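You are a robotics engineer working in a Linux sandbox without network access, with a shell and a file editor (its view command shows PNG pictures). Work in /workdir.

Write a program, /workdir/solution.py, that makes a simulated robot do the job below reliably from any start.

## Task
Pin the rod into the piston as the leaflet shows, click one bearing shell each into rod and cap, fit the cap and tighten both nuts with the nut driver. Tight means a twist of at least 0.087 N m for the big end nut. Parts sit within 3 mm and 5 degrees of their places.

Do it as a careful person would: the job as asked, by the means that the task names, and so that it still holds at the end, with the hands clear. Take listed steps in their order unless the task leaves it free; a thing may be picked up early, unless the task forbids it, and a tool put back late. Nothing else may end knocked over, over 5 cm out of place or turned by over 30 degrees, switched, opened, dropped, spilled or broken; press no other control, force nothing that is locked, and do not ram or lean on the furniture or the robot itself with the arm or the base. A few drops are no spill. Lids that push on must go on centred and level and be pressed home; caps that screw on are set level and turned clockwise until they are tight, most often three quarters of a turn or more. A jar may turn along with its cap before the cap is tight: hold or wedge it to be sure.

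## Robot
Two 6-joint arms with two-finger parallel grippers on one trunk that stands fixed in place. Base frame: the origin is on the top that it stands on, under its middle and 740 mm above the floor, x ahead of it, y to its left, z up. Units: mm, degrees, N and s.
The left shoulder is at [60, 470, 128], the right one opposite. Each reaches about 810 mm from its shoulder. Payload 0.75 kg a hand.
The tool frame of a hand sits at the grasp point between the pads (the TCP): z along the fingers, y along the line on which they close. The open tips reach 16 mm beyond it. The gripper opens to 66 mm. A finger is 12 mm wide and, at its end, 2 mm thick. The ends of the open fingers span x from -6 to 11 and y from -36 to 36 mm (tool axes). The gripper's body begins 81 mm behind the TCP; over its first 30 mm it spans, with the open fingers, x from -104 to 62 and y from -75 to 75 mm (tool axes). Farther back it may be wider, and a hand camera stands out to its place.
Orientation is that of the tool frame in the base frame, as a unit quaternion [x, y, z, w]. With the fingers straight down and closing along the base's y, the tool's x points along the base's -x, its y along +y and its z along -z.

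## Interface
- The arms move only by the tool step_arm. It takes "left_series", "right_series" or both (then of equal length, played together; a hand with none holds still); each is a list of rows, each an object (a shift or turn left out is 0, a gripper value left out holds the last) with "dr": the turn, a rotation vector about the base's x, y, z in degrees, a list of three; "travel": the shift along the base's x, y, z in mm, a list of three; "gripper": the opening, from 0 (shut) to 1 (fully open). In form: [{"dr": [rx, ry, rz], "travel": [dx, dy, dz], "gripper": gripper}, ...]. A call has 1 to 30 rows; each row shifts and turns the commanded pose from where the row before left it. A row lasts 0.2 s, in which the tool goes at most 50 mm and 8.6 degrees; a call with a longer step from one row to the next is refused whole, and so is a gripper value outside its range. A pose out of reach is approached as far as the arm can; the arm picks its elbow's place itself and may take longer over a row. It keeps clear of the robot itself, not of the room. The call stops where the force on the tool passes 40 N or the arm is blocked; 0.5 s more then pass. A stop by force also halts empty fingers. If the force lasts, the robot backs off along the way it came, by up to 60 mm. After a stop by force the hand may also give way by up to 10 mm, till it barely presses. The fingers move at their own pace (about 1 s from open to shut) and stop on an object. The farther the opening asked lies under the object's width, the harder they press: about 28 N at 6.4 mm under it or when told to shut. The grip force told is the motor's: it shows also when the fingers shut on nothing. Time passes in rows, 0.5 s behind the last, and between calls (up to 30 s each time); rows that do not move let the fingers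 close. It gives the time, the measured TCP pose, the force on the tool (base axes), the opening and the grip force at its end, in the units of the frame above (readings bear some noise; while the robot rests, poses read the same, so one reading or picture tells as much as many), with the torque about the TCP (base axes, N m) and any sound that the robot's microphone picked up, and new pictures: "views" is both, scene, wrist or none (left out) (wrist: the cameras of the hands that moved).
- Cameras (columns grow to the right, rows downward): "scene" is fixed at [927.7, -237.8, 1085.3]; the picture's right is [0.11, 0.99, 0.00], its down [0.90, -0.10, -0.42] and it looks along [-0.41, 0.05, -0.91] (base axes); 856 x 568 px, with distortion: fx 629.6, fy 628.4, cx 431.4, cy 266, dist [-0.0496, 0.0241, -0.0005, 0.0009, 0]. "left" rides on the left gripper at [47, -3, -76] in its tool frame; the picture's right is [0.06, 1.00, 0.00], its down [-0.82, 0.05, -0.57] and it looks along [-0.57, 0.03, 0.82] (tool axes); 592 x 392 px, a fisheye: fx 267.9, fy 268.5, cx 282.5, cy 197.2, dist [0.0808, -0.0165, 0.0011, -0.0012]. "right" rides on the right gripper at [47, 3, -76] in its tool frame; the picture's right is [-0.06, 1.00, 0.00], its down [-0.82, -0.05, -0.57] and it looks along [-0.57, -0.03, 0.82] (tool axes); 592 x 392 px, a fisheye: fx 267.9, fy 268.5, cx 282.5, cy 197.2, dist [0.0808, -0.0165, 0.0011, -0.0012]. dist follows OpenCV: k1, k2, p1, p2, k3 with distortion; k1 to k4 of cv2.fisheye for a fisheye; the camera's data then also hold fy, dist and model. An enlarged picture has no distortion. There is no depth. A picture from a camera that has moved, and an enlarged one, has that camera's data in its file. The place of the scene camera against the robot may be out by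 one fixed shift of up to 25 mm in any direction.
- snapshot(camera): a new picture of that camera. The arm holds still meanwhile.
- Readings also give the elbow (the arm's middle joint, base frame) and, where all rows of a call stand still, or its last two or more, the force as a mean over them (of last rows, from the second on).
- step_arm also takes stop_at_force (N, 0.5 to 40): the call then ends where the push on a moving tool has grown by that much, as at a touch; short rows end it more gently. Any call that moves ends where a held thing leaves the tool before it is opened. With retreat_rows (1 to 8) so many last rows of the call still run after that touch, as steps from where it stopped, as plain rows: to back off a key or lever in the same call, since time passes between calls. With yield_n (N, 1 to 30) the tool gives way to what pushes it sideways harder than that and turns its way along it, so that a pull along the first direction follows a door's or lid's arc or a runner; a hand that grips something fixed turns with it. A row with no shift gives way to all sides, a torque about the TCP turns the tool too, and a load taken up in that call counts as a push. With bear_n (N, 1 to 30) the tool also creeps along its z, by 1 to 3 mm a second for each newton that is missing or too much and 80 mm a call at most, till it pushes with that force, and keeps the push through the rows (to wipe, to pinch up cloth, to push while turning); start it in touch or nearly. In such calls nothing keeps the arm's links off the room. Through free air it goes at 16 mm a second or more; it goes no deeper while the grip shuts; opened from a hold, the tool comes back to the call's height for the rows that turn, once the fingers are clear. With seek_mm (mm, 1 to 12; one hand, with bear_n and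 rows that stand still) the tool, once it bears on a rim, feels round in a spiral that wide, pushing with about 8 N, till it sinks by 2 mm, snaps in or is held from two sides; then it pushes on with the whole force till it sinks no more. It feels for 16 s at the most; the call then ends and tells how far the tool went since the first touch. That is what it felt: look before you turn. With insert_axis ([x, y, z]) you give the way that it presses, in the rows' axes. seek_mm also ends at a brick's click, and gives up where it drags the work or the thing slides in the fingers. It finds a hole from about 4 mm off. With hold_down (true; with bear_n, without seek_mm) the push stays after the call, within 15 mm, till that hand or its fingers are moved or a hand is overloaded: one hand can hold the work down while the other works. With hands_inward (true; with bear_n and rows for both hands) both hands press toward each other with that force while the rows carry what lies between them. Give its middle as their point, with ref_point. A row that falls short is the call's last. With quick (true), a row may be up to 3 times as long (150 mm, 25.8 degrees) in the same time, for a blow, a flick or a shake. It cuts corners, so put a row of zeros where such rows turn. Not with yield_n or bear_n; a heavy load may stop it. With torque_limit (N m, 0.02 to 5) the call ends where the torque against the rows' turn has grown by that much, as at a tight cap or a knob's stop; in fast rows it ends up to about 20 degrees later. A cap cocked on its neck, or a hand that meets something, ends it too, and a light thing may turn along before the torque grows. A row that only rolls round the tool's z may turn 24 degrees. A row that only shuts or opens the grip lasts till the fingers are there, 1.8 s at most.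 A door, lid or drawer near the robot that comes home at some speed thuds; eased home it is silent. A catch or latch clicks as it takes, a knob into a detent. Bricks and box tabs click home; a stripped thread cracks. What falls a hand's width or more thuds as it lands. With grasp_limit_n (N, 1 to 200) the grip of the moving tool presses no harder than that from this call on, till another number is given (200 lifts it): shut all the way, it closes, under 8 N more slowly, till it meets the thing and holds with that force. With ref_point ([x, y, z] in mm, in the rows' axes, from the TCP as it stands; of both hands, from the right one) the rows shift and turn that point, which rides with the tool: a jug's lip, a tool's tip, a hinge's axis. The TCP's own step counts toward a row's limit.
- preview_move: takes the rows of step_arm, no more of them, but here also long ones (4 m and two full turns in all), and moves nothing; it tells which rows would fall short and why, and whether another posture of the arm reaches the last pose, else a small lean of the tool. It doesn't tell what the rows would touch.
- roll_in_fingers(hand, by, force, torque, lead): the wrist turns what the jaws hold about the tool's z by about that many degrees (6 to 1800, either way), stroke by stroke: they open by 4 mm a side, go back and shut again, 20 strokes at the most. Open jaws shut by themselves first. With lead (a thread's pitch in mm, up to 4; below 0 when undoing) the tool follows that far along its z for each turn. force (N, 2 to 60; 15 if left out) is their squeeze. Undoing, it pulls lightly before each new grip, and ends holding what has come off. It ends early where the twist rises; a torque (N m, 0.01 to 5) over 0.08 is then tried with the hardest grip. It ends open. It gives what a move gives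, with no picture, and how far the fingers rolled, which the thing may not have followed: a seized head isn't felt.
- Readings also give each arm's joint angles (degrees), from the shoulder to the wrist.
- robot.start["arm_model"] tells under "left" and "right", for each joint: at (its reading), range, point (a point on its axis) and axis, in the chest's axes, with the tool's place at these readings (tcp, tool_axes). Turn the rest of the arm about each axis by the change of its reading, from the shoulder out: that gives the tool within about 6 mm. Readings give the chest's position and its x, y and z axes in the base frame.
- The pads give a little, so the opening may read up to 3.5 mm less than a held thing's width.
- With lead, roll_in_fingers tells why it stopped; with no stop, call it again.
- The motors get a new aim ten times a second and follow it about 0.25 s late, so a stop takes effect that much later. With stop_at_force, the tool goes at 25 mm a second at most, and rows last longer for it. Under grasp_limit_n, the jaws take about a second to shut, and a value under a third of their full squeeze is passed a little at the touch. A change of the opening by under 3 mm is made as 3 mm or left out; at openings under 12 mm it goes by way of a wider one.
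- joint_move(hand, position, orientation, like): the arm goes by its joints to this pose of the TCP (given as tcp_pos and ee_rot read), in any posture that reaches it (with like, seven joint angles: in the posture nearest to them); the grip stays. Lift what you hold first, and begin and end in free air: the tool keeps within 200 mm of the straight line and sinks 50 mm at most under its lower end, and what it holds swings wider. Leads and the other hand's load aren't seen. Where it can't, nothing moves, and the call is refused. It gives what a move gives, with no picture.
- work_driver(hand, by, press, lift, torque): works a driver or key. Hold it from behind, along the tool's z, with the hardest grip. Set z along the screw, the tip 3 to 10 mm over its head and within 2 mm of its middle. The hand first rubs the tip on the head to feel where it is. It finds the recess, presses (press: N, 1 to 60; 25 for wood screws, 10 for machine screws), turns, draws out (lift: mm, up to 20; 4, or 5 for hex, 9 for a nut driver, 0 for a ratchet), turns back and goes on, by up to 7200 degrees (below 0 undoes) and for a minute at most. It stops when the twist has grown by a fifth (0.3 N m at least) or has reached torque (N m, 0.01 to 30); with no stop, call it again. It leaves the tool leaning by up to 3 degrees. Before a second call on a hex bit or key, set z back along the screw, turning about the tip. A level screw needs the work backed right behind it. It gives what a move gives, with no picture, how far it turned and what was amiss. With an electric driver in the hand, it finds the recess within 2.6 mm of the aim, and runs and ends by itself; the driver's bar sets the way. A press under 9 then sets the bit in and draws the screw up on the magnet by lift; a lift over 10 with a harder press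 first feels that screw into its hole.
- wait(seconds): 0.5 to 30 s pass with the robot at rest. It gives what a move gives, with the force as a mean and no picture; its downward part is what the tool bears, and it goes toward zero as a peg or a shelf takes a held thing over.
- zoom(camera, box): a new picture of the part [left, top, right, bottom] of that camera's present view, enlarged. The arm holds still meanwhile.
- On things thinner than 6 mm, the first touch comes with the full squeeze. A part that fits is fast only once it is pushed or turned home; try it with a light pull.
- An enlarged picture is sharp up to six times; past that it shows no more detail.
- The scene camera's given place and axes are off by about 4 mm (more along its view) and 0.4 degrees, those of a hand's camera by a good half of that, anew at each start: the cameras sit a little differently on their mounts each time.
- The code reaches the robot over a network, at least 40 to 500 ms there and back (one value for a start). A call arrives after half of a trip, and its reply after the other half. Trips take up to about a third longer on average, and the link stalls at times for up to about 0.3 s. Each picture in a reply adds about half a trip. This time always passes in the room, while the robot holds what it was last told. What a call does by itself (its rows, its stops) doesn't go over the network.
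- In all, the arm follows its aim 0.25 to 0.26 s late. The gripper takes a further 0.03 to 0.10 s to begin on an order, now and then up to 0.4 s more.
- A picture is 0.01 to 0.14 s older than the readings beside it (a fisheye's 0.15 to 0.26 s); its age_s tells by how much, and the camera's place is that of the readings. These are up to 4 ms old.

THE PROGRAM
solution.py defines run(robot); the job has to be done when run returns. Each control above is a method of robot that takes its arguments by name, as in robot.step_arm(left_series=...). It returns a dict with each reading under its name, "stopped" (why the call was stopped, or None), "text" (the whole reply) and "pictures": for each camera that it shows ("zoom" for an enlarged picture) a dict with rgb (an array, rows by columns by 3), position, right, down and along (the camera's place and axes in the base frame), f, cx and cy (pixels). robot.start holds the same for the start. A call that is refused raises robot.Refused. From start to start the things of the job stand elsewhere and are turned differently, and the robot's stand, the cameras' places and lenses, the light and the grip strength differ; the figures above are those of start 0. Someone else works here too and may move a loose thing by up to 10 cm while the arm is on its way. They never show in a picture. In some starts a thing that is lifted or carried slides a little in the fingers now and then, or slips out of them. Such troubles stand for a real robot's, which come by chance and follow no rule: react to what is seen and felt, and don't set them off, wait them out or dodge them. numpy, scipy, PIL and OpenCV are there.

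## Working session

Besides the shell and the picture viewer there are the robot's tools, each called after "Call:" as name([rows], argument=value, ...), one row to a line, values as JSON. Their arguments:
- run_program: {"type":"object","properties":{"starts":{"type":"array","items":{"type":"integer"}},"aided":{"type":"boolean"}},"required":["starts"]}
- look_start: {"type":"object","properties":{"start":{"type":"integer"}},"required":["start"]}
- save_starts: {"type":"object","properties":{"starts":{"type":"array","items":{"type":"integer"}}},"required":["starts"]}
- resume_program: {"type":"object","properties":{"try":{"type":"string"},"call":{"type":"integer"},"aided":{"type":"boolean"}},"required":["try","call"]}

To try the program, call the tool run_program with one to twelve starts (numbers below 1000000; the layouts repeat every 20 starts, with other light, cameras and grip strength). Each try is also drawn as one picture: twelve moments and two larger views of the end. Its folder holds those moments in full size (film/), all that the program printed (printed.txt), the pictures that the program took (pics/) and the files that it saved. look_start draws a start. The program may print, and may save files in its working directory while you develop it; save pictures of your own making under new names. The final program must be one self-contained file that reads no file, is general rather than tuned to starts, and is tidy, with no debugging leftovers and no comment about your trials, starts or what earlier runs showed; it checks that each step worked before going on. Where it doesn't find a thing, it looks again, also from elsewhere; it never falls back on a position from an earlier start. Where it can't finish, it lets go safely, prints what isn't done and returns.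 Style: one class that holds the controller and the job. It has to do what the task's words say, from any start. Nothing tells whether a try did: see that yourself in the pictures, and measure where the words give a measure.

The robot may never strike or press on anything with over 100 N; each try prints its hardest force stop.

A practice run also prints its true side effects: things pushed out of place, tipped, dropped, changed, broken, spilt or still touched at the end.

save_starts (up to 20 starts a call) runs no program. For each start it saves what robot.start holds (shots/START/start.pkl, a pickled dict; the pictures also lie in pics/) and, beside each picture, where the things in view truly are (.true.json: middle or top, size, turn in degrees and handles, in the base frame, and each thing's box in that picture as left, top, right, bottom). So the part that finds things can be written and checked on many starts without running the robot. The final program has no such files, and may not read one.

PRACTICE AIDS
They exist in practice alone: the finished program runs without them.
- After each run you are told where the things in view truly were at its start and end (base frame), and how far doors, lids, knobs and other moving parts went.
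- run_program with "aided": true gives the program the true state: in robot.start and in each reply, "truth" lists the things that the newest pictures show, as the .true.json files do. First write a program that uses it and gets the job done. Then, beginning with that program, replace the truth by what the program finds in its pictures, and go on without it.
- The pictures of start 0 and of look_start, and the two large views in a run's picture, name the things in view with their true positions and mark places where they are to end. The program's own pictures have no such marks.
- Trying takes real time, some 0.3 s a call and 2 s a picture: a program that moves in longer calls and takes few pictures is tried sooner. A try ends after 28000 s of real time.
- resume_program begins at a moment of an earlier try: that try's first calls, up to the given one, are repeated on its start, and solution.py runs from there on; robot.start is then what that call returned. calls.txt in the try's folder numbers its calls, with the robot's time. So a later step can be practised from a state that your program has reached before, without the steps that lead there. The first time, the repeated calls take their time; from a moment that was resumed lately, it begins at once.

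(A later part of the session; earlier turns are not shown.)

```bash
cd /workdir; cat src/g_leaflet.py
```

```text
    # ------------------------------------------------------------ the steps of the leaflet

    def check(self, holds, complaint):
        if not holds:
            raise Unfinished(complaint)

    def turn_piston(self):
        """Turns the piston round in its fixture, so that the open end of its bore faces the robot."""
        seat, way = HALVES[1], [20 * Z, 56 * Z - 54 * X]
        if self.sits("piston", seat, 2.5, 4):
            return
        side, _ = self.fetch("piston", way, [seat], way)
        self.travel(side, self.tool_for("piston", pose(way[1]) @ seat))
        self.look([side], ["piston"])
        self.glide(side, self.tool_for("piston", pose(24 * Z) @ seat))
        for _ in range(5):
            self.look([side, "scene"], ["piston"])
            self.bring("piston", pose(16.5 * Z) @ seat, -Z, [(0, 20, 15), (0, -20, 15)], 0.5)
            if all(self.advance("piston", pose(height * Z) @ seat, -Z) < 2.5 for height in (11, 5, -1)):
                break
            self.advance("piston", pose(22 * Z) @ seat, Z)
            self.loosened("piston")
        else:
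            raise Unfinished("the piston does not go into its fixture")
        self.let_go("piston", spread((0.6, 0.6, 0.4), (0.4, 0.4, 2)), seat)
        self.expect("piston", self.look([side, "scene"], ["piston"]))
        self.check(self.sits("piston", seat, 2.5, 4), "the piston does not sit in its fixture")

    def rod_seat(self):
        """Where the rod belongs: its small end at the piston's bore and its big end between the fixture's posts."""
        bore = apply(self.where("piston"), PIN_HEIGHT * Z)
        up = unit((PIN_HEIGHT + ROD_LENGTH) * Z - bore)
        across = unit(np.cross(up, 2 * X - self.where("piston")[:3, 0]))
        return frame(bore + ROD_LENGTH * up, np.cross(across, up), across, up)

    def rod_offset(self):
        """How far the rod's small end lies from the middle of the piston's bore, in the piston's axes."""
        return apply(inv(self.where("piston")) @ self.where("rod"), -ROD_LENGTH * Z) - PIN_HEIGHT * Z

    def set_rod(self):
        """Stands the rod in the piston, its small end between the bosses."""
        small_end = [(0, 8, -133), (0, -8, -133)]
        if self.sits("rod", self.rod_seat() @ HALVES, 3, 3) and norm(self.rod_offset()[1:]) < 1.8:
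            return
        side, k = self.fetch("rod", [42 * Z], self.rod_seat() @ HALVES, [42 * Z])

        def above(height):
            return pose(height * Z) @ self.rod_seat() @ HALVES[k]

        self.travel(side, self.tool_for("rod", above(44)))
        for _ in range(5):
            self.look([side, "scene"], ["rod", "piston"])
            self.bring("rod", above(35), -Z, small_end)
            if all(self.advance("rod", above(height), -Z) < 2.5 for height in (27, 19, 12, 5)):
                break
            self.advance("rod", above(40), Z)
            self.loosened("rod")
        else:
            raise Unfinished("the rod does not go into the piston")
        for attempt in range(5):
            self.look([side], ["rod", "piston"])
            self.bring("rod", above(2), -Z, small_end, 0.4)
            self.advance("rod", above(-1.5), -Z)
            self.bear(side)
            self.look([side], ["rod", "piston"])
            if abs(self.rod_offset()[1]) < 0.6 or attempt == 4:
                break
            self.advance("rod", above(5), Z)
        self.let_go("rod", spread(0.5, 0.4))
        self.expect("rod", self.look([side, "scene"], ["rod", "piston"]))
        self.check(norm(self.rod_offset()[1:]) < 1.8, "the rod's small end is off the piston's bore")

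    def insert_pin(self):
        """Slides the pin through the near boss and the rod."""
        rolls, before = pose(PIN_HEIGHT * Z) @ spin(0, range(0, 360, 5)), [-46 * X, 10 * Z - 52 * X]
        self.locate("pin")
        shift = self.offset("pin", self.where("piston") @ rolls[0])[0]
        if not self.holder("pin") and norm(shift[1:]) < 2.5 and shift[0] < 48:
            return self.put("pin", pose(shift[0] * X) @ rolls[0], spread((2, 0.1, 0.1), 0.1), "piston")
        side, k = self.fetch("pin", [25 * Z], self.where("piston") @ pose(15 * X) @ rolls, before)

        def out_by(distance):
            return self.where("piston") @ pose(distance * X) @ rolls[k]

        self.travel(side, self.tool_for("pin", pose(before[1]) @ out_by(15)))
        for _ in range(6):
            self.look([side, "scene"], ["pin", "piston", "rod"])
            self.move(side, self.tool_for("pin", out_by(62)))
            self.look([side], ["pin", "piston"])
            self.bring("pin", out_by(58.5), X, [-28 * X])
            if self.feed("pin", [out_by(d) for d in (56, 53.5, 50)], X, (0, 1, 3)):
                if self.feed("pin", [out_by(d) for d in (45, 41, 37, 33, 27, 21, 15)], X, (0, 2, 4, 6, 8)):
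                    break
            self.glide(side, self.tool_for("pin", out_by(64)), 6)
            self.loosened("pin")
            self.jolt(0.5, 0.1)
        else:
            raise Unfinished("the pin does not go into its bore")
        out = self.offset("pin", out_by(0))[0, 0]
        self.let_go("pin", spread((3, 0.1, 0.1), 0.1), pose(out * X) @ rolls[k], "piston")

    def push_pin(self):
        """Pushes the pin home with the shut fingertips."""
        tips = pokes((27, 0, PIN_HEIGHT - 1), -X, range(34, 56, 4), range(160, 201, 10))
        side, T = self.handier({side: self.grip_costs(side, "piston", tips, [self.where("piston")], [-24 * X])[0]
                                for side in SIDES}, tips.poses)
        self.travel(side, self.where("piston") @ pose((self.things["pin"].pose[0, 3] + 10) * X) @ T, gap=0)
        for attempt in range(5):
            seen = self.look([side], ["pin", "piston"])
            out = self.things["pin"].pose[0, 3]
            if attempt and seen and out < 1.4:
                return
            self.settle(side, self.where("piston") @ pose((max(out, 0) + 2) * X) @ T, X, 0.8)
            out = self.shove(side, self.where("piston") @ T, X, 3, 11)
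            self.bear(side)
            self.move(side, self.where("piston") @ pose((out + 13) * X) @ T)
            self.put("pin", pose((out + 0.7, 0, PIN_HEIGHT)), spread((2, 0.1, 0.1), 0.1), "piston")
            self.unsettle("piston", spread((0.5, 0.5, 0.05), (0.1, 0.1, 1)))
            self.jolt(0.5, 0.1)
        raise Unfinished("the pin does not go home")

    def rattle_rod(self, kept):
        """Notes that the pinned rod, and the cap on it, may have shifted in their play; kept is what is still known."""
        self.rattle("rod", pose(SPLIT_FACE * Z), spread((0.9, 0.9, 0.15), (0.4, 0.4, 0.8)), kept)
        if self.things["cap"].parent == "rod":
            self.rattle("cap", pose(0.2 * Z) @ spin(0, 180), spread((0.25, 0.25, 0.3), (0.4, 0.2, 0.3)), kept)

    def fit_shell(self, name, host):
        """Clicks a bearing shell into the rod or the cap."""
        if host == "rod":
            self.rattle_rod(0.3)

        def lies_in(shift, turn):
            return self.sits(name, self.where(host) @ HALVES, shift, turn)

        if not lies_in(2.5, 7):
            self.lay_shell(name, host)
            self.check(lies_in(2.5, 7), f"the {name} lies askew in the {host}")
        self.attach(name, host)
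        clicked = self.press_shell(name, host)
        self.check(lies_in(2.5, 4.5) if clicked else lies_in(0.5, 2), f"the {name} does not click into the {host}")
        self.rattle(name, np.eye(4), spread(0.15, 0.3), 0.3)

    def lay_shell(self, name, host):
        side, k = self.fetch(name, [25 * Z], self.where(host) @ pose(9 * Z) @ HALVES, [33 * Z])

        def above(height):
            return self.where(host) @ pose(height * Z) @ HALVES[k]

        self.travel(side, self.tool_for(name, above(42)))
        self.look([side, "scene"], [name, host])
        self.glide(side, self.tool_for(name, above(22)))
        self.expect(name, self.look([side], [name, host]) or self.look([side, "scene"], [name]))
        self.bring(name, above(14), -Z, [(0, 20, -10), (0, -20, -10)])
        self.advance(name, above(9), -Z)
        self.let_go(name, spread((1, 0.2, 0.5), (4, 1, 1)), pose(0.6 * Z) @ HALVES[k], host)
        self.expect(name, self.look([side, "scene"], [name, host]))

    def press_shell(self, name, host):
        """Presses a shell down into its bore, harder and harder; tells whether it clicked."""
        side, T = self.point_at(host, (0, 0, -SHELL_BORE), range(15, 61, 5))
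        self.look([side], [host])
        self.settle(side, pose(3 * Z) @ self.where(host) @ T, -Z, 0.8)
        clicks = self.clicks
        for force in (0, 8, 14, 19, 24, 29):
            if self.move(side, pose(-1 * Z) @ self.where(host) @ T, -force * Z)["stopped"] or self.clicks > clicks:
                break
        self.bear(side)
        self.move(side, pose(20 * Z) @ self.where(host) @ T)
        self.unsettle(name, spread(0.6, 1.5))
        self.unsettle(host, spread((0.5, 0.5, 0.1), 0.3))
        self.jolt(0.5, 0.1)
        self.expect(name, self.look([side, "scene"], [name, host]))
        return self.clicks > clicks

    def fit_cap(self):
        """Turns the cap over and lowers it over the studs."""
        seats, holes = spin(0, 180) @ HALVES, [(0, STUD_Y, 0), (0, -STUD_Y, 0)]
        if self.sits("cap", self.where("rod") @ seats, 2, 2):
            return self.attach("cap", "rod")
        side, k = self.fetch("cap", [38 * Z], self.where("rod") @ pose(5 * Z) @ seats, [35 * Z])

        def above(height):
            return self.where("rod") @ pose(height * Z) @ seats[k]

        def height():
            return apply(inv(self.where("rod")) @ self.where("cap"), holes)[:, 2].max()

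        self.travel(side, self.tool_for("cap", above(STUD_TOP + 18)))
        for _ in range(6):
            self.rattle_rod(0.7)
            self.look([side, "scene"], ["cap", "rod"])
            self.move(side, self.tool_for("cap", above(STUD_TOP + 8)))
            self.look([side], ["cap", "rod"])
            self.bring("cap", above(STUD_TOP + 2), -Z, holes, 0.45)
            self.advance("cap", above(STUD_TOP - 5), -Z)
            self.loosened("cap")
            if self.look([side, "scene"], ["cap", "rod"]) and height() < STUD_TOP - 2.5:
                break
            self.advance("cap", above(STUD_TOP + 8), Z)
            self.loosened("cap")
        else:
            raise Unfinished("the cap does not go over the studs")
        self.feed("cap", [above(height) for height in (20, 14, 8, 1)], -Z, (0, 2, 4))
        self.let_go("cap", spread((0.3, 0.3, 2), (1, 0.5, 0.5)), seats[k], "rod")
        self.expect("cap", self.look([side, "scene"], ["cap", "rod"]))
        self.check(height() < 2.5, "the cap does not sit on the rod")

    def stud(self, end, height=0):
        """The frame on the stud at the rod's end towards y (end 1) or away from it (-1), so far above the split face."""
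        T = self.where("rod")
        return T @ spin(2, 180 * (T[0, 0] < 0)) @ pose((0, end * STUD_Y, height))

    def height(self, name):
        """How far above the rod's split face a thing is."""
        return self.offset(name, self.where("rod"))[0, 2]

    def on_stud(self, name, end, height, doubt):
        """Notes that a thing stands upright on a stud, turned as it is."""
        yaw = flattened(inv(self.stud(end)) @ self.where(name))[:3, :3]
        self.put(name, inv(self.where("rod")) @ self.stud(end, height) @ frame(0 * Z, *yaw.T), doubt, "rod")

    def look_at_stud(self, cameras, end, names, kept=0.7, turns=()):
        """Looks at the named things on or over a stud."""
        self.rattle_rod(kept)
        box = box_points(np.array([(-20, 20, -22, 22, -5, 125 if "driver" in names else 46)]), 999)
        return self.look(cameras, [*names, "cap"], apply(self.stud(end) @ pose(-8 * end * Y), box), ("board", "rod"), turns)

    def start_nut(self, name, end):
        """Sets a nut on a stud and gives it its first part of a turn with the fingers."""
        if name in self.things and self.things[name].parent == "rod":
            side = self.look_over(self.stud(end, STUD_TOP)[:3, 3], 70)
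            if self.look_at_stud([side, "scene"] if side else ["scene"], end, [name], 0, (0, -20, 20)):
                return
        if name not in self.things or not self.holder(name):
            self.lost.add(name)
        side, _ = self.fetch(name, [20 * Z], self.stud(end, STUD_TOP) @ spin(2, range(0, 60, 10)), [15 * Z])
        _, T, angle = self.widest_arc([side], self.stud(end, STUD_TOP), [inv(self.things[name].pose)], 18, ["rod"])
        yaw = flattened(T @ self.things[name].pose)[:3, :3]

        def above(height):
            return self.stud(end, STUD_TOP + height) @ frame(0 * Z, *yaw.T) @ spin(2, -0.15 * angle)

        self.travel(side, self.tool_for(name, above(14)))
        self.look_at_stud([side], end, [name])
        for _ in range(6):
            self.move(side, self.tool_for(name, above(6)))
            self.expect(name, self.look_at_stud([side, "scene"], end, [name]))
            self.bring(name, above(2.5), -Z, [(0, 0, 0)], 0.45)
            self.advance(name, above(-2), -Z)
            self.loosened(name)
            seen = self.look_at_stud([side, "scene"], end, [name])
            shift = self.offset(name, above(0))[0]
            if seen and shift[2] < -0.3 and norm(shift[:2]) < 1.5:
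                break
        else:
            raise Unfinished(f"the {name} does not take to its stud")
        T = inv(self.stud(end)) @ self.tool_for(name, above(-1.5))
        self.play(side, self.commands(side, self.orbit(side, self.stud(end), T, 0.8 * angle, 4.5)))
        self.on_stud(name, end, STUD_TOP - 1.2, spread((0.1, 0.1, 0.4), (0.2, 0.2, 5)))
        self.draw_back(side)
        self.expect(name, self.look_at_stud([side, "scene"], end, [name], 0.3, (0, -20, 20)))

    def fetch_driver(self, places):
        """Takes the driver out of its holder or off a nut."""
        self.locate("driver")
        on_nut = self.where("driver")[2, 3] > SPLIT_FACE
        return self.fetch("driver", [(18 if on_nut else 38) * Z], places, [15 * Z])

    def seat_driver(self, name, end):
        """Stands the driver on a nut."""
        sockets = spin(2, 30) @ SIXTHS
        side, k = self.fetch_driver(self.where(name) @ sockets)

        def above(height):
            return self.where(name) @ pose((NUT_HEIGHT + height) * Z) @ sockets[k]

        def sinks(depth):
            self.advance("driver", above(-depth), -Z)
            self.loosened("driver")
            seen = self.look_at_stud([side, "scene"], end, ["driver"])
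            return seen and self.offset("driver", above(-depth))[0, 2] < 2.6

        self.travel(side, self.tool_for("driver", above(13)))
        self.look_at_stud([side, "scene"], end, ["driver"], 0.3)
        for _ in range(8):
            self.move(side, self.tool_for("driver", above(5)))
            self.unsettle(name, spread((0.05, 0.05, 0.1), (0, 0, 4)))
            self.look_at_stud([side, "scene"], end, [name, "driver"], 0.7, (0, -20, 20))
            self.bring("driver", above(1.8), -Z, [(0, 0, 0)], 0.35)
            if sinks(4.5) and sinks(SOCKET_DEPTH + 1):
                break
        else:
            self.move(side, self.tool_for("driver", above(13)))
            raise Unfinished(f"the driver does not go onto the {name}")
        self.on_stud("driver", end, self.height(name) + NUT_HEIGHT - SOCKET_DEPTH, spread((0.15, 0.15, 0.4), (0.3, 0.3, 3)))
        self.draw_back(side)

    def tighten(self, name, end):
        """Turns the driver on a nut, stroke by stroke, till the nut sits on the cap and the handle slips in the fingers.

        The squeeze of the fingers sets the twist at which it slips.
        """
        if "driver" in self.lost or self.holder("driver") or norm(self.offset("driver", self.stud(end))[0, :2]) > 5:
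            self.seat_driver(name, end)
        tools = hand_poses((0, 0, 55), range(50, 71, 5), 0, 0, 9)
        side, T, arc = self.widest_arc(SIDES, self.stud(end, CAP_BOSS + 4), tools, 44, ["driver"])
        self.park(OTHER[side])

        def centre():
            return self.stud(end, self.height("driver"))

        def turn(angle, count):
            """Makes so many strokes; returns by how much the driver stayed behind them, up to a sixth of a turn."""
            for _ in range(count):
                self.expect("driver", self.stroke(side, centre(), T, angle, TWIST_GRIP, 44) > 24)
                self.things["driver"].pose = self.things["driver"].pose @ screwed(angle)
            expected = self.where("driver")
            self.on_stud("driver", end, self.height("driver"), spread((0.15, 0.15, 0.15 + 0.05 * count), (0.3, 0.3, 7)))
            self.jolt(0.6, 0.1)
            self.expect("driver", self.look_at_stud([side, "scene"], end, ["driver"], 0.5, (0, 20, 40) * bool(count)))
            return (self.offset("driver", expected)[1, 2] + 10) % 60 - 10

        self.travel(side, backed(centre() @ T, 35), gap=44)
        self.arms[side].grip = self.handling["driver"].finals[0]
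        turn(0, 0)
        self.glide(side, centre() @ T)
        stalls = 0
        for _ in range(30):
            left = (self.height("driver") + SOCKET_DEPTH - NUT_HEIGHT - CAP_BOSS) / PITCH * 360
            if left > arc + 90 and not stalls:
                stalls = int(turn(arc, int(np.clip((left - 90) / arc, 1, 4))) > 20)
            else:
                stalls = stalls + 1 if turn(min(arc, 40), 1) > min(arc, 40) / 2 else 0
            if stalls == 2:
                break
        self.draw_back(side)
        self.check(stalls == 2 and left < 500, f"the {name} does not get tight")
        self.put(name, self.things["driver"].pose @ pose((SOCKET_DEPTH - NUT_HEIGHT) * Z, 30 * Z), spread(0.15, (0.2, 0.2, 4)), "rod")

    def stow_driver(self):
        """Puts the driver back into its holder."""
        seats = pose(HOMES["driver"]) @ spin(2, range(0, 360, 15))
        if self.sits("driver", seats, 3, 12):
            return
        side, k = self.fetch_driver(pose(5 * Z) @ seats)

        def above(height):
            return pose(height * Z) @ seats[k]

        self.travel(side, self.tool_for("driver", above(HOLDER_DEPTH + 14)))
        for _ in range(5):
            self.look([side, "scene"], ["driver"])
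            self.move(side, self.tool_for("driver", above(HOLDER_DEPTH + 6)))
            self.look([side], ["driver"])
            self.bring("driver", above(HOLDER_DEPTH + 2), -Z, [(0, 0, 0)])
            if all(self.advance("driver", above(height), -Z) < 2.6 for height in (25, 17, 9, 1)):
                break
            self.glide(side, self.tool_for("driver", above(HOLDER_DEPTH + 8)))
            self.loosened("driver")
        else:
            raise Unfinished("the driver does not go into its holder")
        self.let_go("driver", HOME_DOUBTS["driver"], seats[k])
        self.expect("driver", self.look([side, "scene"], ["driver"]))

    # ------------------------------------------------------------ the whole job

    def prepare(self):
        """Finds the board, the leaflet and the nuts, and learns how the arms and their cameras are off."""
        view = self.view("scene")
        self.find_board(view)
        self.find_leaflet(view)
        self.spot_nuts(view)
        for side in SIDES:
            self.find_mount(side, self.robot.start["pictures"][side])
            self.park(side)
        for side in SIDES:
            self.calibrate(side)
        self.backdrop = Record(picture=self.view("scene").picture, parts=[self.corners(name) for name in HOMES])

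    def steps(self):
        """What has to be done, in the leaflet's order."""
        yield "finding the parts", self.prepare
        yield "turning the piston's open side to the robot", self.turn_piston
        yield "setting the rod into the piston", self.set_rod
        yield "putting the pin in", self.insert_pin
        yield "pushing the pin home", self.push_pin
        yield "clicking a shell into the rod", functools.partial(self.fit_shell, "shell 2", "rod")
        yield "clicking a shell into the cap", functools.partial(self.fit_shell, "shell 1", "cap")
        yield "fitting the cap", self.fit_cap
        nuts = sorted(NUTS, key=lambda name: -self.where(name)[1, 3] if name in self.things else 0)
        for step, text in ((self.start_nut, "starting"), (self.tighten, "tightening")):
            for name, end in zip(nuts, (1, -1)):
                yield f"{text} the {name}", functools.partial(step, name, end)
        yield "putting the driver back", self.stow_driver

    def recover(self):
        """Frees the hands after a mishap, and sees whether the board or the leaflet has moved."""
        for side, arm in self.arms.items():
            self.bear(side)
            if arm.grip and not self.load(side):
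                self.draw_back(side)
        if "leaflet" in self.things:
            for side in SIDES:
                if not self.load(side):
                    self.park(side)
            self.follow_board()
            self.find_leaflet(self.view("scene"))

    def withdraw(self):
        """Puts down what the hands still hold, and takes them clear."""
        for side in SIDES:
            if self.load(side):
                self.lay_aside(self.load(side))
            self.park(side)

    def attempt(self, step, tries):
        """Does a step, and again after a mishap; returns what went wrong in the end, or None."""
        trouble = None
        for _ in range(tries):
            try:
                if trouble:
                    self.recover()
                return step()
            except (Unfinished, self.robot.Refused) as error:
                trouble = str(error) or "a call was refused"
                print(f"Trouble: {trouble}.")
        return trouble

    def run(self):
        steps = self.steps()
        for text, step in steps:
            if self.attempt(step, 6):
                print("Not done:", ", ".join([text] + [text for text, _ in steps]) + ".")
                break
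        else:
            print("The rod is pinned into the piston, both shells and the cap are in, and both nuts are tight.")
        if self.attempt(self.withdraw, 2):
            print("The hands could not be taken clear.")


def run(robot):
    PistonJob(robot).run()
```

```bash
cd /workdir; cat dev/dv.py dev/off.py dev/ed.py build.py; cd dev; time python dry.py 1-12 16 v 2>&1 | cut -c1-220 | tail -50
```

```text
"""dev wrapper: logging, checkpoints, overlays"""
import pickle, time, os, glob
from tools import *
from rec import Rec
import core
np.set_printoptions(precision=2,suppress=True,linewidth=200)
def describe(T):
    z=T[:3,2]; return 'tilt %.0f head %.0f'%(np.degrees(np.arccos(np.clip(-z[2],-1,1))),np.degrees(np.arctan2(z[1],z[0])))+' x '+str(T[:3,0])+' at '+str(T[:3,3].round(0))
class Dev(PistonJob):
    overlays=True; time_limit=2300
    def log(s,*a):
        with open('log.txt','a') as f: print(f'[{s.robot.n-1} t{getattr(s,"t",0):.0f}]',*a,file=f)
    def take_in(s,r):
        s.t=r['t']; s.reply=r
        if s.t>s.time_limit: s.log('TIME LIMIT'); raise TimeoutError('dev time limit')
        for l in r.get('text','').split('\n'):
            if any(w in l for w in ('sound','click','thud','crack','heard')): s.log('SOUND',l,repr(r.get('heard')))
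        if r.get('stopped'): s.log('STOP',r['stopped'])
        return super().take_in(r)
    def match(s,*a,**o):
        s.last_fit=super().match(*a,**o); return s.last_fit
    def draw(s,views,names,marks,f=None,tag=''):
        th={n:Record(**vars(t)) for n,t in s.things.items()}
        if f:
            for n in f.poses: th[n].pose=f.poses[n]
        for v in views:
            order=[*names,*marks]; order+=[n for n in th if th[n].shape is not None and n not in order]
            B=[(th[n].shape if n in (*names,*marks) else blind(th[n].shape),world_pose(th,n)) for n in order]
            im=np.concatenate([v.picture['rgb'],overlay(v.picture,world_pose(th,v.carrier),B,1,6)],1)
            Image.fromarray(im).save(f'look_{s.robot.n-1:04d}_{v.carrier.split()[0]}{tag}.jpg',quality=88)
    def recognise(s,views,names,marks=('board',),**o):
        t=time.process_time(); ok=super().recognise(views,names,marks,**o); f=s.last_fit
        s.log('look',' '.join(v.carrier.split()[0] for v in views),'ok' if not ok and f.share>0.6 else 'FAIL',' '.join(f'{n}:{a:.2f}/{b}' for n,(a,b) in f.match.items()),f'{time.process_time()-t:.1f}s')
        for k,n in enumerate(f.poses):
            if n!='scene camera' and np.abs(f.twists[6*k:6*k+6]).max()>0.6: s.log('     ',n,f.twists[6*k:6*k+6])
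        if s.overlays: s.draw(views,names,marks,f)
        return ok
    def rediscover(s,views,name,*a,**o):
        t=time.process_time(); b=s.things.get(name); ok=super().rediscover(views,name,*a,**o)
        s.log('rediscover',name,ok,twist_of(inv(b.pose)@s.things[name].pose) if ok and b else '',f'{time.process_time()-t:.1f}s')
        if s.overlays and s.things.get(name): s.draw(views,[name],('board',),None,'_re')
        return ok
    def settle(s,side,goal,*a,**o):
        n=s.robot.n; m=super().settle(side,goal,*a,**o); s.log('settle',side,f'{m:.2f} in {s.robot.n-n}'); return m
    def fingers(s,side,gap,*a,**o):
        g=super().fingers(side,gap,*a,**o); s.log('fingers',side,gap,'->',g,'force',s.reply[side+'_gripper_force']); return g
    def move(s,side,goal,push=None):
        a=s.arms[side]; aim=s.posture(side,goal); moves=aim-a.posture
        r=super().move(side,goal,push)
        if push is not None and np.any(push): s.log('   push',push,'miss',s.miss(side,goal,PAD),'at',apply(s.things[side].pose,PAD),'F',r[side+'_ft_force'])
        with open('moves.pkl','ab') as f: pickle.dump(dict(n=s.robot.n-1,side=side,aim=aim,moves=moves,push=push,cmd=posture_for(side,a.command),q=a.posture,bias=a.bias,play=a.play,held=[n for n in PARTS if n in s.things and s.holder(n)==side]),f)
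        return r
    def choose(s,name,*a,**o):
        t=time.process_time(); c=super().choose(name,*a,**o)
        if c is None: s.log('choose',name,'NONE 0.0',f'{time.process_time()-t:.1f}s'); return c
        s.log('choose',name,c.side[0]+(c.go.func.__name__[0] if c.go else 'd'),round(float(c.costs.min()),1),c.grip.width,describe(s.where(name)@c.grip.poses[c.costs.argmin()]),f'{time.process_time()-t:.1f}s'); return c
    def advance(s,name,T,way,*a,**o):
        r=super().advance(name,T,way,*a,**o); s.log('advance',name,'to',T[:3,3],'short %.1f'%r,'off',twist_of(inv(T)@s.where(name))); return r
    def travel(s,side,goal,*a,**o):
        t=time.process_time(); n=s.robot.n; super().travel(side,goal,*a,**o); s.log('travel',side,describe(s.things[side].pose),f'{time.process_time()-t:.1f}s')
    def save(s,tag):
        d={k:v for k,v in vars(s).items() if k not in('robot','reply','models','last_fit','handling')}
        pickle.dump(d,open(f'ck_{tag}.pkl','wb')); s.log('checkpoint',tag)
    done=0; stop_at=99
    def steps(s):
        for k,(text,step) in enumerate(super().steps()):
            if s.done<=k<s.stop_at: s.log('=== STEP',k,text); yield text,step
    def attempt(s,step,tries):
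        def logged():
            try: return step()
            except Exception as e:
                import traceback; s.log('TROUBLE',repr(e),' < '.join(f'{f.name}:{f.lineno}' for f in traceback.extract_tb(e.__traceback__)[::-1][:5])); raise
        r=super().attempt(logged,tries)
        if not r and step!=s.withdraw: s.done+=1; s.save(f's{s.done}')
        return r
    def offset(s,name,T):
        o=super().offset(name,T)
        if norm(o[1])<15 and norm(o[0])<30: s.log('   offset',name,o.ravel())
        return o
    def rod_offset(s): o=super().rod_offset(); s.log('   rod offset',o); return o
    def stroke(s,side,centre,T,angle,*a):
        g=super().stroke(side,centre,T,angle,*a); s.log('stroke',angle,'gap',g); return g
    def widest_arc(s,*a):
        r=super().widest_arc(*a); s.log('arc',r[0],describe(r[1]),r[2]); return r
    def follow_board(s):
        b=s.arms['left'].base; super().follow_board(); s.log('follow_board',twist_of(b@inv(s.arms['left'].base)))
    def inspect(s,name,place):
        s.log('inspect',name,np.round(place)); return super().inspect(name,place)
    def shift(s,name,*a):
        s.log('shift',name,s.where(name)[:3,3]); r=super().shift(name,*a); s.log('shifted',r,s.where(name)[:3,3]); return r
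    def pinch(s,side,name):
        r=super().pinch(side,name); T=r[2].poses[0]; s.log('choose pinch',side,'%.1f'%r[0],describe(T),'y',T[:3,1],s.posture(side,T).round()); return r
    def locate(s,name):
        l=name in s.lost; super().locate(name)
        if l: s.log('located',name,twist_of(s.where(name)))
    def off(s,side,goal): return twist_of(inv(goal)@s.things[side].pose)
    def shot(s,camera,points=None,tag=''):
        v=s.view(camera,points); Image.fromarray(v.picture['rgb']).save(f'shot_{s.robot.n-1:04d}_{camera}{tag}.jpg',quality=90); return v
def begin(robot,ck=None):
    robot=Rec(robot); J=Dev(robot)
    if ck:
        d=pickle.load(open(ck,'rb')); vars(J).update(d)
        robot.n=int([l for l in open(os.path.dirname(ck)+'/log.txt') if l.strip().endswith('checkpoint '+os.path.basename(ck)[3:-4])][0][1:].split()[0])+1
        for a in J.arms.values():
            if np.shape(getattr(a,'friction_doubt',0))!=(12,12): a.friction_doubt=FRICTION_DOUBT; a.bias=a.bias*0; a.play=a.play*0
        for n in J.things:
            if n in J.models: J.things[n].shape=J.models[n].shape
    return J
"""offline job from a checkpoint or a saved start"""
from dv import *
class Fake:
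    n=0
    class Refused(Exception): pass
    def __init__(s,start): s.start=start
    def snapshot(s,camera): return s.start
def fresh(start):
    os.chdir('/tmp'); J=Dev(Fake(pickle.load(open(f'/workdir/shots/{start}/start.pkl','rb')))); J.log=lambda *a:print(*a); return J
def offline(ck,start=0):
    J=fresh(start); vars(J).update(pickle.load(open(ck,'rb')))
    for a in J.arms.values():
        a.snags=getattr(a,"snags",[])
    for n in J.things:
        if n in J.models: J.things[n].shape=J.models[n].shape
    return J
def layout(k):
    """surveyed and parked"""
    f=f'/workdir/dev/cache/lay{k}.pkl'
    if not os.path.exists(f):
        J=fresh(k); v=J.view('scene'); J.find_board(v); J.find_leaflet(v); J.spot_nuts(v); print([J.where(n)[:3,3] for n in NUTS if n in J.things]); os.makedirs('/workdir/dev/cache',exist_ok=True)
        pickle.dump((J.where('leaflet'),J.things['scene camera'].pose,J.arms['left'].base),open(f,'wb'))
    J=fresh(k); L,C,B=pickle.load(open(f,'rb'))
    J.things['leaflet']=Record(pose=L,parent=None,shape=J.models['leaflet'].shape); J.put('scene camera',C,spread(1,0.1))
    B=inv(BOARD[k])
    for side in SIDES: J.arms[side].base=B; J.note_posture(side,PARKING[side].copy())
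    return J
def why(J,side,T,gap,name):
    a=J.arms[side]; B=J.surroundings(side,(OTHER[side],name)); q=J.posture(side,T)
    r=np.minimum(q-JOINT_RANGE[:,0],JOINT_RANGE[:,1]-q)
    return 'room %.0f(j%d) hand %.1f arm %.0f'%(r.min(),r.argmin(),clearance(T[None],hand_body(gap),B,30)[0],arm_clearance(side,q+a.offsets,a.base,B,60)[0])
def stage(J,n):
    """things as after step n"""
    J.things['piston'].pose=spin(2,180)
    if n>=2: J.things['rod'].pose=pose(166*Z)
    if n>=3: J.put('pin',pose(46*Z),spread(1,1),'piston')
    if n>=4: J.put('shell 1',np.eye(4),spread(1,1),'rod')
    if n>=5: J.put('shell 2',np.eye(4),spread(1,1),'cap')
    if n>=6: J.things['cap'].pose=pose(166*Z)@spin(0,180)
    return J
def sub(f,a,b,n=1):
    f='/workdir/'+({'m':'src/b_models.py','c':'src/c_fit.py','d':'src/d_arm.py','e':'src/e_job.py','f':'src/f_steps.py','g':'src/g_leaflet.py','a':'src/a_geometry.py','dv':'dev/dv.py'}.get(f,f))
    s=open(f).read(); assert s.count(a)>=1,(f,a); assert n==0 or s.count(a)==1,('many',f,a); open(f,'w').write(s.replace(a,b))
def method(f,name,text):
    """replaces a method (or appends it)"""
    import re
    f='/workdir/'+({'e':'src/e_job.py','f':'src/f_steps.py','g':'src/g_leaflet.py'}.get(f,f)); s=open(f).read()
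    m=re.search(r'^    def '+name+r'\(.*?(?=^\n    def |^\n    # ----|\Z)',s,re.S|re.M)
    text=text.strip('\n')+'\n'
    open(f,'w').write(s[:m.start()]+text+s[m.end():] if m else s+'\n'+text)
"""python build.py [final | SCRIPT]: concatenates src into dev/core.py; solution.py is the final file or a dev stub"""
import sys,glob
src=''.join(open(f).read() for f in sorted(glob.glob('/workdir/src/*.py')))
open('/workdir/dev/core.py','w').write(src)
if len(sys.argv)>1:
    open('/workdir/solution.py','w').write(src if sys.argv[1]=='final' else "import sys; sys.path.insert(0,'/workdir/dev')\n"+open(f'/workdir/dev/{sys.argv[1]}.py').read())
travel left tilt 10 head -70 x [-0.34  0.93 -0.17] at [212. 306. 336.] 0.1s
travel right tilt 28 head 43 x [-0.94  0.12 -0.32] at [  45. -167.   82.] 0.1s
travel right tilt 28 head 9 x [-0.7   0.64 -0.31] at [  -8. -112.  227.] 0.0s
travel left tilt 54 head -126 x [-0.33 -0.48  0.81] at [ 22. -72. 243.] 0.0s
travel right tilt 10 head -20 x [-0.93  0.34 -0.17] at [-291. -197.  336.] 0.0s
choose pin lh 13.9 56 tilt 54 head -126 x [-0.33 -0.48  0.81] at [  3. -99. 220.] 2.4s
travel left tilt 77 head -148 x [-0.14 -0.21  0.97] at [ 21. -64. 256.] 0.1s
travel right tilt 100 head 63 x [-0.89  0.45  0.02] at [   2. -137.  244.] 0.0s
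travel left tilt 10 head -70 x [-0.34  0.93 -0.17] at [212. 306. 336.] 0.0s
choose pin rd 2.6 18 tilt 100 head 63 x [-0.89  0.45  0.02] at [  20. -102.  251.] 2.3s
travel right tilt 30 head 0 x [ 0.87 -0.    0.5 ] at [-99.  -0.  64.] 0.3s
=== STEP 4 pushing the pin home
travel right tilt 34 head -0 x [0.83 0.   0.56] at [-68.  -0.  54.] 0.1s
=== STEP 5 clicking a shell into the rod
choose shell 2 rh 8.4 20.4 tilt 0 head -90 x [-0. -1.  0.] at [ -40. -246.   56.] 0.3s
travel right tilt 0 head -46 x [ 0. -1.  0.] at [ -40. -246.   96.] 0.9s
travel right tilt 52 head 29 x [0.01 0.84 0.54] at [119. -87. 210.] 0.1s
travel left tilt 44 head -71 x [ 0.65  0.65 -0.39] at [113. -12. 266.] 0.0s
travel right tilt 10 head -20 x [-0.93  0.34 -0.17] at [-291. -197.  336.] 0.1s
choose shell 2 ld 4.6 20.4 tilt 44 head -71 x [ 0.65  0.65 -0.39] at [123. -38. 238.] 0.1s
travel left tilt 70 head -90 x [-0.    0.34 -0.94] at [ -0.  32. 212.] 0.1s
travel left tilt 60 head 180 x [-0.5  -0.    0.87] at [ 14.   0. 179.] 0.6s
=== STEP 6 clicking a shell into the cap
choose shell 1 NONE 0.0 0.1s
TROUBLE Unfinished('no hand can bring the shell 1 to its place') check:2103 < fetch:1964 < lay_shell:2243 < fit_shell:2235 < logged:70
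Trouble: no hand can bring the shell 1 to its place.
travel left tilt 10 head -70 x [-0.34  0.93 -0.17] at [212. 306. 336.] 0.1s
choose shell 1 NONE 0.0 0.1s
TROUBLE Unfinished('no hand can bring the shell 1 to its place') check:2103 < fetch:1964 < lay_shell:2243 < fit_shell:2235 < logged:70
Trouble: no hand can bring the shell 1 to its place.
choose shell 1 NONE 0.0 0.1s
TROUBLE Unfinished('no hand can bring the shell 1 to its place') check:2103 < fetch:1964 < lay_shell:2243 < fit_shell:2235 < logged:70
Trouble: no hand can bring the shell 1 to its place.
choose shell 1 NONE 0.0 0.1s
TROUBLE Unfinished('no hand can bring the shell 1 to its place') check:2103 < fetch:1964 < lay_shell:2243 < fit_shell:2235 < logged:70
Trouble: no hand can bring the shell 1 to its place.
choose shell 1 NONE 0.0 0.1s
TROUBLE Unfinished('no hand can bring the shell 1 to its place') check:2103 < fetch:1964 < lay_shell:2243 < fit_shell:2235 < logged:70
Trouble: no hand can bring the shell 1 to its place.
choose shell 1 NONE 0.0 0.1s
TROUBLE Unfinished('no hand can bring the shell 1 to its place') check:2103 < fetch:1964 < lay_shell:2243 < fit_shell:2235 < logged:70
Trouble: no hand can bring the shell 1 to its place.
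=== STEP 7 fitting the cap
=== STEP 8 starting the nut 2
=== STEP 9 starting the nut 1
=== STEP 10 tightening the nut 2
=== STEP 11 tightening the nut 1
=== STEP 12 putting the driver back
Not done: clicking a shell into the cap, fitting the cap, starting the nut 2, starting the nut 1, tightening the nut 2, tightening the nut 1, putting the driver back.
16 FAILED 6 30s len 17.3 piston rs 22.5 | piston rs 18.9 | piston rd 7.5 | rod rh 8.1 | rod ld 1.6 | pin rh 47.5 | pin lh 13.9 | pin rd 2.6 | shell 2 rh 8.4 | shell 2 ld 4.6 | shell 1 NONE 0.0 | shell 1 NONE 0.0 | shell 
real	0m30.586s
user	0m29.077s
sys	0m1.671s
```

```bash
cd /workdir; cat src/b_models.py
```

```text
# ---------------------------------------------------------------- the things of the job
# The world is the board's frame: its origin lies on the table under the piston's axis, x runs along
# the wrist pin away from the robot and y along the board towards the nut driver.

BOARD_TOP, PIN_HEIGHT, ROD_LENGTH, STUD_Y, STUD_TOP, CAP_BOSS, NUT_HEIGHT = 15.0, 46.0, 120.0, 31.0, 31.0, 24.0, 9.0
SHELL_BORE, SPLIT_FACE, PITCH, SOCKET_DEPTH, HOLDER_DEPTH = 21.2, 165.3, 1.0, 8.1, 30.0
HOMES = {"piston": (0, 0, 0), "rod": (-70, -160, 151.6), "pin": (60, -150, 34.5), "cap": (-70, 160, 48),
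         "shell 1": (60, -270, 46.1), "shell 2": (-40, -270, 46.1), "driver": (20, 280, BOARD_TOP)}
LOADS = {"piston": (3.4, 33), "rod": (4.0, -52), "pin": (0.8, 0), "cap": (1.6, -14), "driver": (0.6, 55)}  # N, and at which z
GROUND_BOXES = np.array([(-900, 900, -1200, 1200, -100, 0), (-170, 130, -340, 340, 0, BOARD_TOP)])


def ground_at(place):
    """The height of the board or the table under a place."""
    return BOARD_TOP * (abs(place[0] + 20) < 150 and abs(place[1]) < 340)


def both_sides(outline):
    outline = np.array(outline, float)
    return np.r_[outline, (outline * [-1, 1])[::-1]]


def mirrored(boxes, axis):
    """Boxes (x0, x1, y0, y1, z0, z1) together with their mirror images."""
    boxes = np.array(boxes, float).reshape(-1, 3, 2)
    images = boxes.copy()
    images[:, axis] = -boxes[:, axis, ::-1]
    return np.r_[boxes, images].reshape(-1, 6)


def shifted(boxes, x, y):
    return np.array(boxes, float).reshape(-1, 6) + [x, x, y, y, 0, 0]


def blind(shape):
    """A solid that only hides what lies behind it."""
    return trimmed(shape, np.zeros(len(shape.points), bool))


def see_through(shape):
    """The edges of a solid, which hide nothing."""
    return Record(**dict(vars(shape), triangles=shape.triangles[:0], facing=shape.facing[:0]))


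def model(shapes, boxes):
    """What a thing looks like, and the boxes that the hands keep out of."""
    return Record(shape=joined(shapes), boxes=np.array(boxes, float).reshape(-1, 6))


def board_model():
    def vee(width, mouth, top, bottom):
        return [(width, BOARD_TOP), (width, top), (mouth, top), (0, bottom), (-mouth, top), (-width, top),
                (-width, BOARD_TOP)]

    def at(name, *shapes):
        return moved(pose((*HOMES[name][:2], 0)), joined(shapes))

    shapes = [prism(rectangle(-170, 130, -340, 340), 2, 0, 13.5, step=4, bare=(0,)),
              marking(rectangle(108.8, 125, -85, 85), 2, 15.2, 1, step=3), block(-46, 46, -56, 56, 15, 29)]
    for s in (-1, 1):
        shapes.append(prism(np.array([(40.2, 29), (56, 29), (56, 161), (44, 161), (40.2, 153)]) * [s, 1], 0, -22, 22))
        shapes += [prism(np.array([(11.2, 133), (22, 133), (22, 161), (15, 161), (11.2, 153)]) * [t, 1],
                         1, s * 32, s * 40.2) for t in (-1, 1)]
        shapes += [at("rod", block(-20.8, 20.8, s * 27.1, s * 39.7, 15, 129.3)),
                   at("pin", prism(vee(16.4, 8.3, 31, 23), 0, s * 12, s * 20))]
    shapes += [at("rod", block(-20.8, 20.8, -27.1, 27.1, 15, 42.7)), at("cap", block(-15.8, 15.8, -34.9, 34.9, 15, 18.3)),
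               at("driver", block(-20, 20, -20, 20, 15, 45), marking(arc(8.65), 2, 45, 1))]
    shapes += [at(name, prism(vee(29.3, 21.2, 37, 16), 0, -6, 6)) for name in ("shell 1", "shell 2")]
    boxes = [[(-46, 46, -56, 56, 0, 29), (57, 63, 137, 143, 0, 20), (57, 63, 187, 193, 0, 20)],
             mirrored([(-22, 22, 40.2, 56, 0, 161), *mirrored([(11.2, 22, 32, 45, 133, 161)], 0)], 1),
             shifted([*mirrored([(-21, 21, 27, 40, 0, 130)], 1), (-21, 21, -40, 40, 0, 43)], *HOMES["rod"][:2]),
             shifted(mirrored([(12, 20, -16.4, 16.4, 0, 31)], 0), *HOMES["pin"][:2]),
             shifted((-16, 16, -35, 35, 0, 19), *HOMES["cap"][:2]),
             shifted((-20, 20, -20, 20, 0, 45), *HOMES["driver"][:2])]
    boxes += [shifted((-6, 6, -29.3, 29.3, 0, 37), *HOMES[name][:2]) for name in ("shell 1", "shell 2")]
    return model(shapes, np.concatenate(boxes))


def piston_model():
    """It stands on its crown. A ring shuts the bore at -x, so the pin goes in at +x."""
    shapes = [lathe([(36, 15), (36, 30)], 2, count=48), marking(arc(7, centre=(0, PIN_HEIGHT)), 0, -28.8, -1)]
    for s in (-1, 1):
        boss = both_sides([(18, 30), (15.8, 55), (8, 62)])
        shapes += [see_through(prism(boss, 0, s * 10.9, s * 29)), blind(prism(boss, 0, s * 10.9, s * 27)),
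                   marking(arc(10.15, centre=(0, PIN_HEIGHT)), 0, s * 29, s),
                   marking(arc(9.1, centre=(0, PIN_HEIGHT)), 0, s * 10.9, -s),
                   prism(np.r_[arc(36, 50.3, 129.7, 11), arc(31.8, 136.3, 43.7, 11)] * [1, s], 2, 30, 67)]
        webs = joined([block(s * 20, s * 22.9, t * 15, t * 24.5, 30, 56) for t in (-1, 1)])
        shapes.append(trimmed(webs, (webs.points[:, 2] > 55.9) & (np.abs(np.abs(webs.points[:, 1]) - 19) < 3.5)))
    return model(shapes, [(-35, 35, -10, 10, 15, 30), (-30, 30, -20, 20, 15, 30),
                          *mirrored([(10.9, 29, -16.5, 16.5, 15, 55), (10.9, 29, -11, 11, 15, 62),
                                     (20, 23, -25, 25, 15, 56)], 0),
                          *mirrored([(-23, 23, 22, 29, 15, 67), (-14, 14, 29, 36, 15, 67), (-20, 20, 29, 33, 15, 67)], 1)])


def rod_model():
    """Its origin is the middle of the big end; z runs along the studs and x along the bores."""
    big_end = np.r_[[(12, -40.1), (26.3, -21.7), (39, -21.7), (39, 0)], arc(23.5, 0, -180, 25),
                    [(-39, 0), (-39, -21.7), (-26.3, -21.7), (-12, -40.1)]]
    shapes = [prism(big_end, 0, -10, 10, step=1), prism(both_sides([(12, -40.1), (8.1, -106.9)]), 0, -7, 7),
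              lathe([(15.5, -10), (15.5, 10)], 0, (0, -ROD_LENGTH), step=1)]
    for s in (-1, 1):
        shapes += [lathe([(3, 0), (3, STUD_TOP - 1), (2, STUD_TOP)], 2, (0, s * STUD_Y), 16, step=0.7, crease=50),
                   marking(arc(9.1, centre=(0, -ROD_LENGTH)), 0, s * 10, s)]
    return model(shapes, [(-10, 10, -15.5, 15.5, -135.5, -104.5), (-7, 7, -11, 11, -105, -40),
                          (-10, 10, -22, 22, -40, -22),
                          *mirrored([(-10, 10, 22, 39, -22, 0), (-3, 3, 28, 34, 0, STUD_TOP)], 1)])


def cap_model():
    """Its origin is the middle of its bore; z points out of the split face."""
    arch = prism(np.r_[[(17.5, -29), (21.5, -24), (23.51, -24)], arc(23.5, 0, -180, 25),
                       [(-23.51, -24), (-21.5, -24), (-17.5, -29)]], 0, -10, 10, step=1)
    shapes = [trimmed(arch, (np.abs(arch.points[:, 1]) < 23.2) | (arch.points[:, 2] > -3))]
    for s in (-1, 1):
        boss = prism(both_sides([(10, 23.5), (10, 35), (5, 39)]) * [1, s], 2, -CAP_BOSS, 0, step=1)
        hole = arc(3.45, count=16, centre=(0, s * STUD_Y))
        shapes += [trimmed(boss, np.abs(boss.points[:, 1]) > 23.8), marking(hole, 2, 0, 1), marking(hole, 2, -CAP_BOSS, -1)]
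    return model(shapes, [(-10, 10, -21, 21, -29, -22), *mirrored([(-10, 10, 21, 39, -CAP_BOSS, 0)], 1)])


def shell_model():
    """It lies in its frame as the cap does."""
    return model([prism(np.r_[arc(23.5, 0, -180, 25), arc(SHELL_BORE, -180, 0, 25)], 0, -10.2, 10.2, step=1)]
                 + [marking(rectangle(-10.2, 10.2, s * SHELL_BORE, s * 22.3), 2, 0, 1, step=1) for s in (-1, 1)],
                 [(-10.2, 10.2, -15, 15, -23.5, -SHELL_BORE), *mirrored([(-10.2, 10.2, 17, 23.5, -16, 0)], 1)])


def pin_model():
    return model([lathe([(7.6, -28), (9, -25.75), (9, 25.75), (7.6, 28)], 0, step=1, crease=50)]
                 + [marking(arc(5.43), 0, s * 28, s) for s in (-1, 1)], (-28, 28, -9, 9, -9, 9))


def hexagon(across, height):
    """Its flats face along x."""
    return lift(arc(across / np.sqrt(3), 30, 390, 6), 2, height)


def nut_model():
    holes = [marking(arc(3.27, count=24), 2, height, side, step=0.5) for height, side in ((0, -1), (NUT_HEIGHT, 1))]
    return model([loft([hexagon(10, 0), hexagon(10, NUT_HEIGHT)], step=0.5), *holes], (-5, 5, -5.5, 5.5, 0, NUT_HEIGHT))


def driver_model():
    """Its origin is the mouth of the socket, whose corners point along x; z runs up to the handle."""
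    lobes = arc(1, count=36) * (1 - 0.07 * np.cos(np.radians(np.arange(36) * 60)))[:, None]
    handle = [lift(lobes * r, 2, z) for r, z in ((8.5, 39.2), (14.9, 45.9), (14.9, 91.8), (11.4, 98))]
    return model([loft(handle, crease=40, bare=(1, 2)), lathe([(4.3, 18.4), (4.3, 39.2)], 2, bare=(0,)),
                  lathe([(7.8, 0), (7.8, 18.4), (6.3, 19.9)], 2, step=1, crease=60)],
                 [(-15, 15, -15, 15, 39, 98), (-7.5, 7.5, -7.5, 7.5, 0, 39)])


def leaflet_model():
    """Its frame lies in its face: the origin is the middle of the foot edge and z runs up the page."""
    card = block(-2, 0, -210, 210, 0, 304, step=6)
    return model([trimmed(card, card.points[:, 0] > -0.5), marking(rectangle(-202, 202, 7, 273), 0, 0.1, 1, step=8)],
                 [(-8, 0, -210, 210, 0, 304), (-90, 0, -210, 210, 0, 130)])


ON_SIDE = spin(1, 90)
RESTS = {  # the poses in which a part lies on flat ground, each with the turn after which it looks the same
    "piston": [(pose(-BOARD_TOP * Z), 180)], "rod": [(pose((52, 0, 10)) @ ON_SIDE, 360)],
    "pin": [(pose(9 * Z, -90 * Z), 180), (pose(28 * Z, -90 * Y), 1)],
    "cap": [(pose((14, 0, 10)) @ ON_SIDE, 360), (spin(0, 180), 180), (pose(29 * Z), 180)],
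    "shell": [(pose((14, 0, 10.2)) @ ON_SIDE, 360), (spin(0, 180), 180), (pose(23.5 * Z), 180)],
    "driver": [(pose((0, 55, 13.8), 90 * X), 360)], "nut": [(np.eye(4), 60), (pose((0, -4.5, 5), 90 * Z) @ ON_SIDE, 180)]}
LEAFLET_LEAN = pose((96, 0, 1), (0, -29.5, 0))


# ---------------------------------------------------------------- the hand, in the tool's axes

PAD = np.array([3.3, 0, 16.1])
FINGER_SECTIONS = [(16.1, -1.6, 8.2, 0, 0.8), (0, -7.3, 11.3, 1.7, 7.1), (-25, -16.4, 16.4, 4.3, 19.7),
                   (-40, -21.8, 19, 5.8, 26), (-46, -24, 24, 6.4, 42), (-76, -30, 22, 9, 42)]
FINGER_EDGES = [((8.23, 0.05, 16.43), (-1.6, -0.19, 15.83)), ((-1.6, -0.19, 15.83), (-19.2, 4.72, -32.8)),
                ((9.48, -0.06, 13.9), (15.86, 17.55, -20.9)), ((1.7, 1.9, -2.2), (-10.5, 5.24, -36.3)),
                ((2.1, 1.86, -1.8), (6.01, 4.0, -22.6)), ((9.0, 0.5, 12.3), (15.3, 4.08, -20.9))]
PALM_BOXES = np.array([(-22, 22, -76, 76, -111, -76), (34, 63, -17, 17, -98, -66), (-119, -60, -28, 28, -146, -89),
                       (-62, 36, -26, 26, -200, -105)], float)
CAMERA_MOUNTS = {"left": pose((47.1, -2.8, -75.5), (-28.07, -26.4, 83.6)),
                 "right": pose((46.94, 2.83, -76.07), (-26.84, -28.52, 90.2))}


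def finger_rings(gap, side):
    return np.array([lift(rectangle(x0, x1, side * (gap / 2 + y0), side * (gap / 2 + y1)), 2, z)
                     for z, x0, x1, y0, y1 in FINGER_SECTIONS])


def hand_boxes(gap):
    fingers = [(b[1], b[2], gap / 2 + a[3], gap / 2 + b[4], b[0], a[0])
               for a, b in zip(FINGER_SECTIONS, FINGER_SECTIONS[1:])]
    return np.r_[PALM_BOXES, mirrored(fingers, 1)]


@functools.cache
def hand_shape(gap):
    """The hand as something that hides things."""
    return blind(joined([loft(finger_rings(gap, s) * [1.04, 1, 1] + [0, 0, 0.6], step=99) for s in (-1, 1)]
                        + [block(*box, step=99) for box in PALM_BOXES[[0, 2, 3]]]))


def finger_lines(gap):
    """The edges of the fingers that the hand's own camera always sees."""
    lines = np.array([(np.array(line) + [0, gap / 2, 0]) * [1, s, 1] for line in FINGER_EDGES for s in (-1, 1)])
    shape = edge_points(np.concatenate([lines, np.tile(X, (len(lines), 2, 1))], 1), 1.0, 0)
    shape.left = shape.right = unit(CAMERA_MOUNTS["left"][:3, 3] - shape.points)
    shape.sharp[:] = True
    return shape
```

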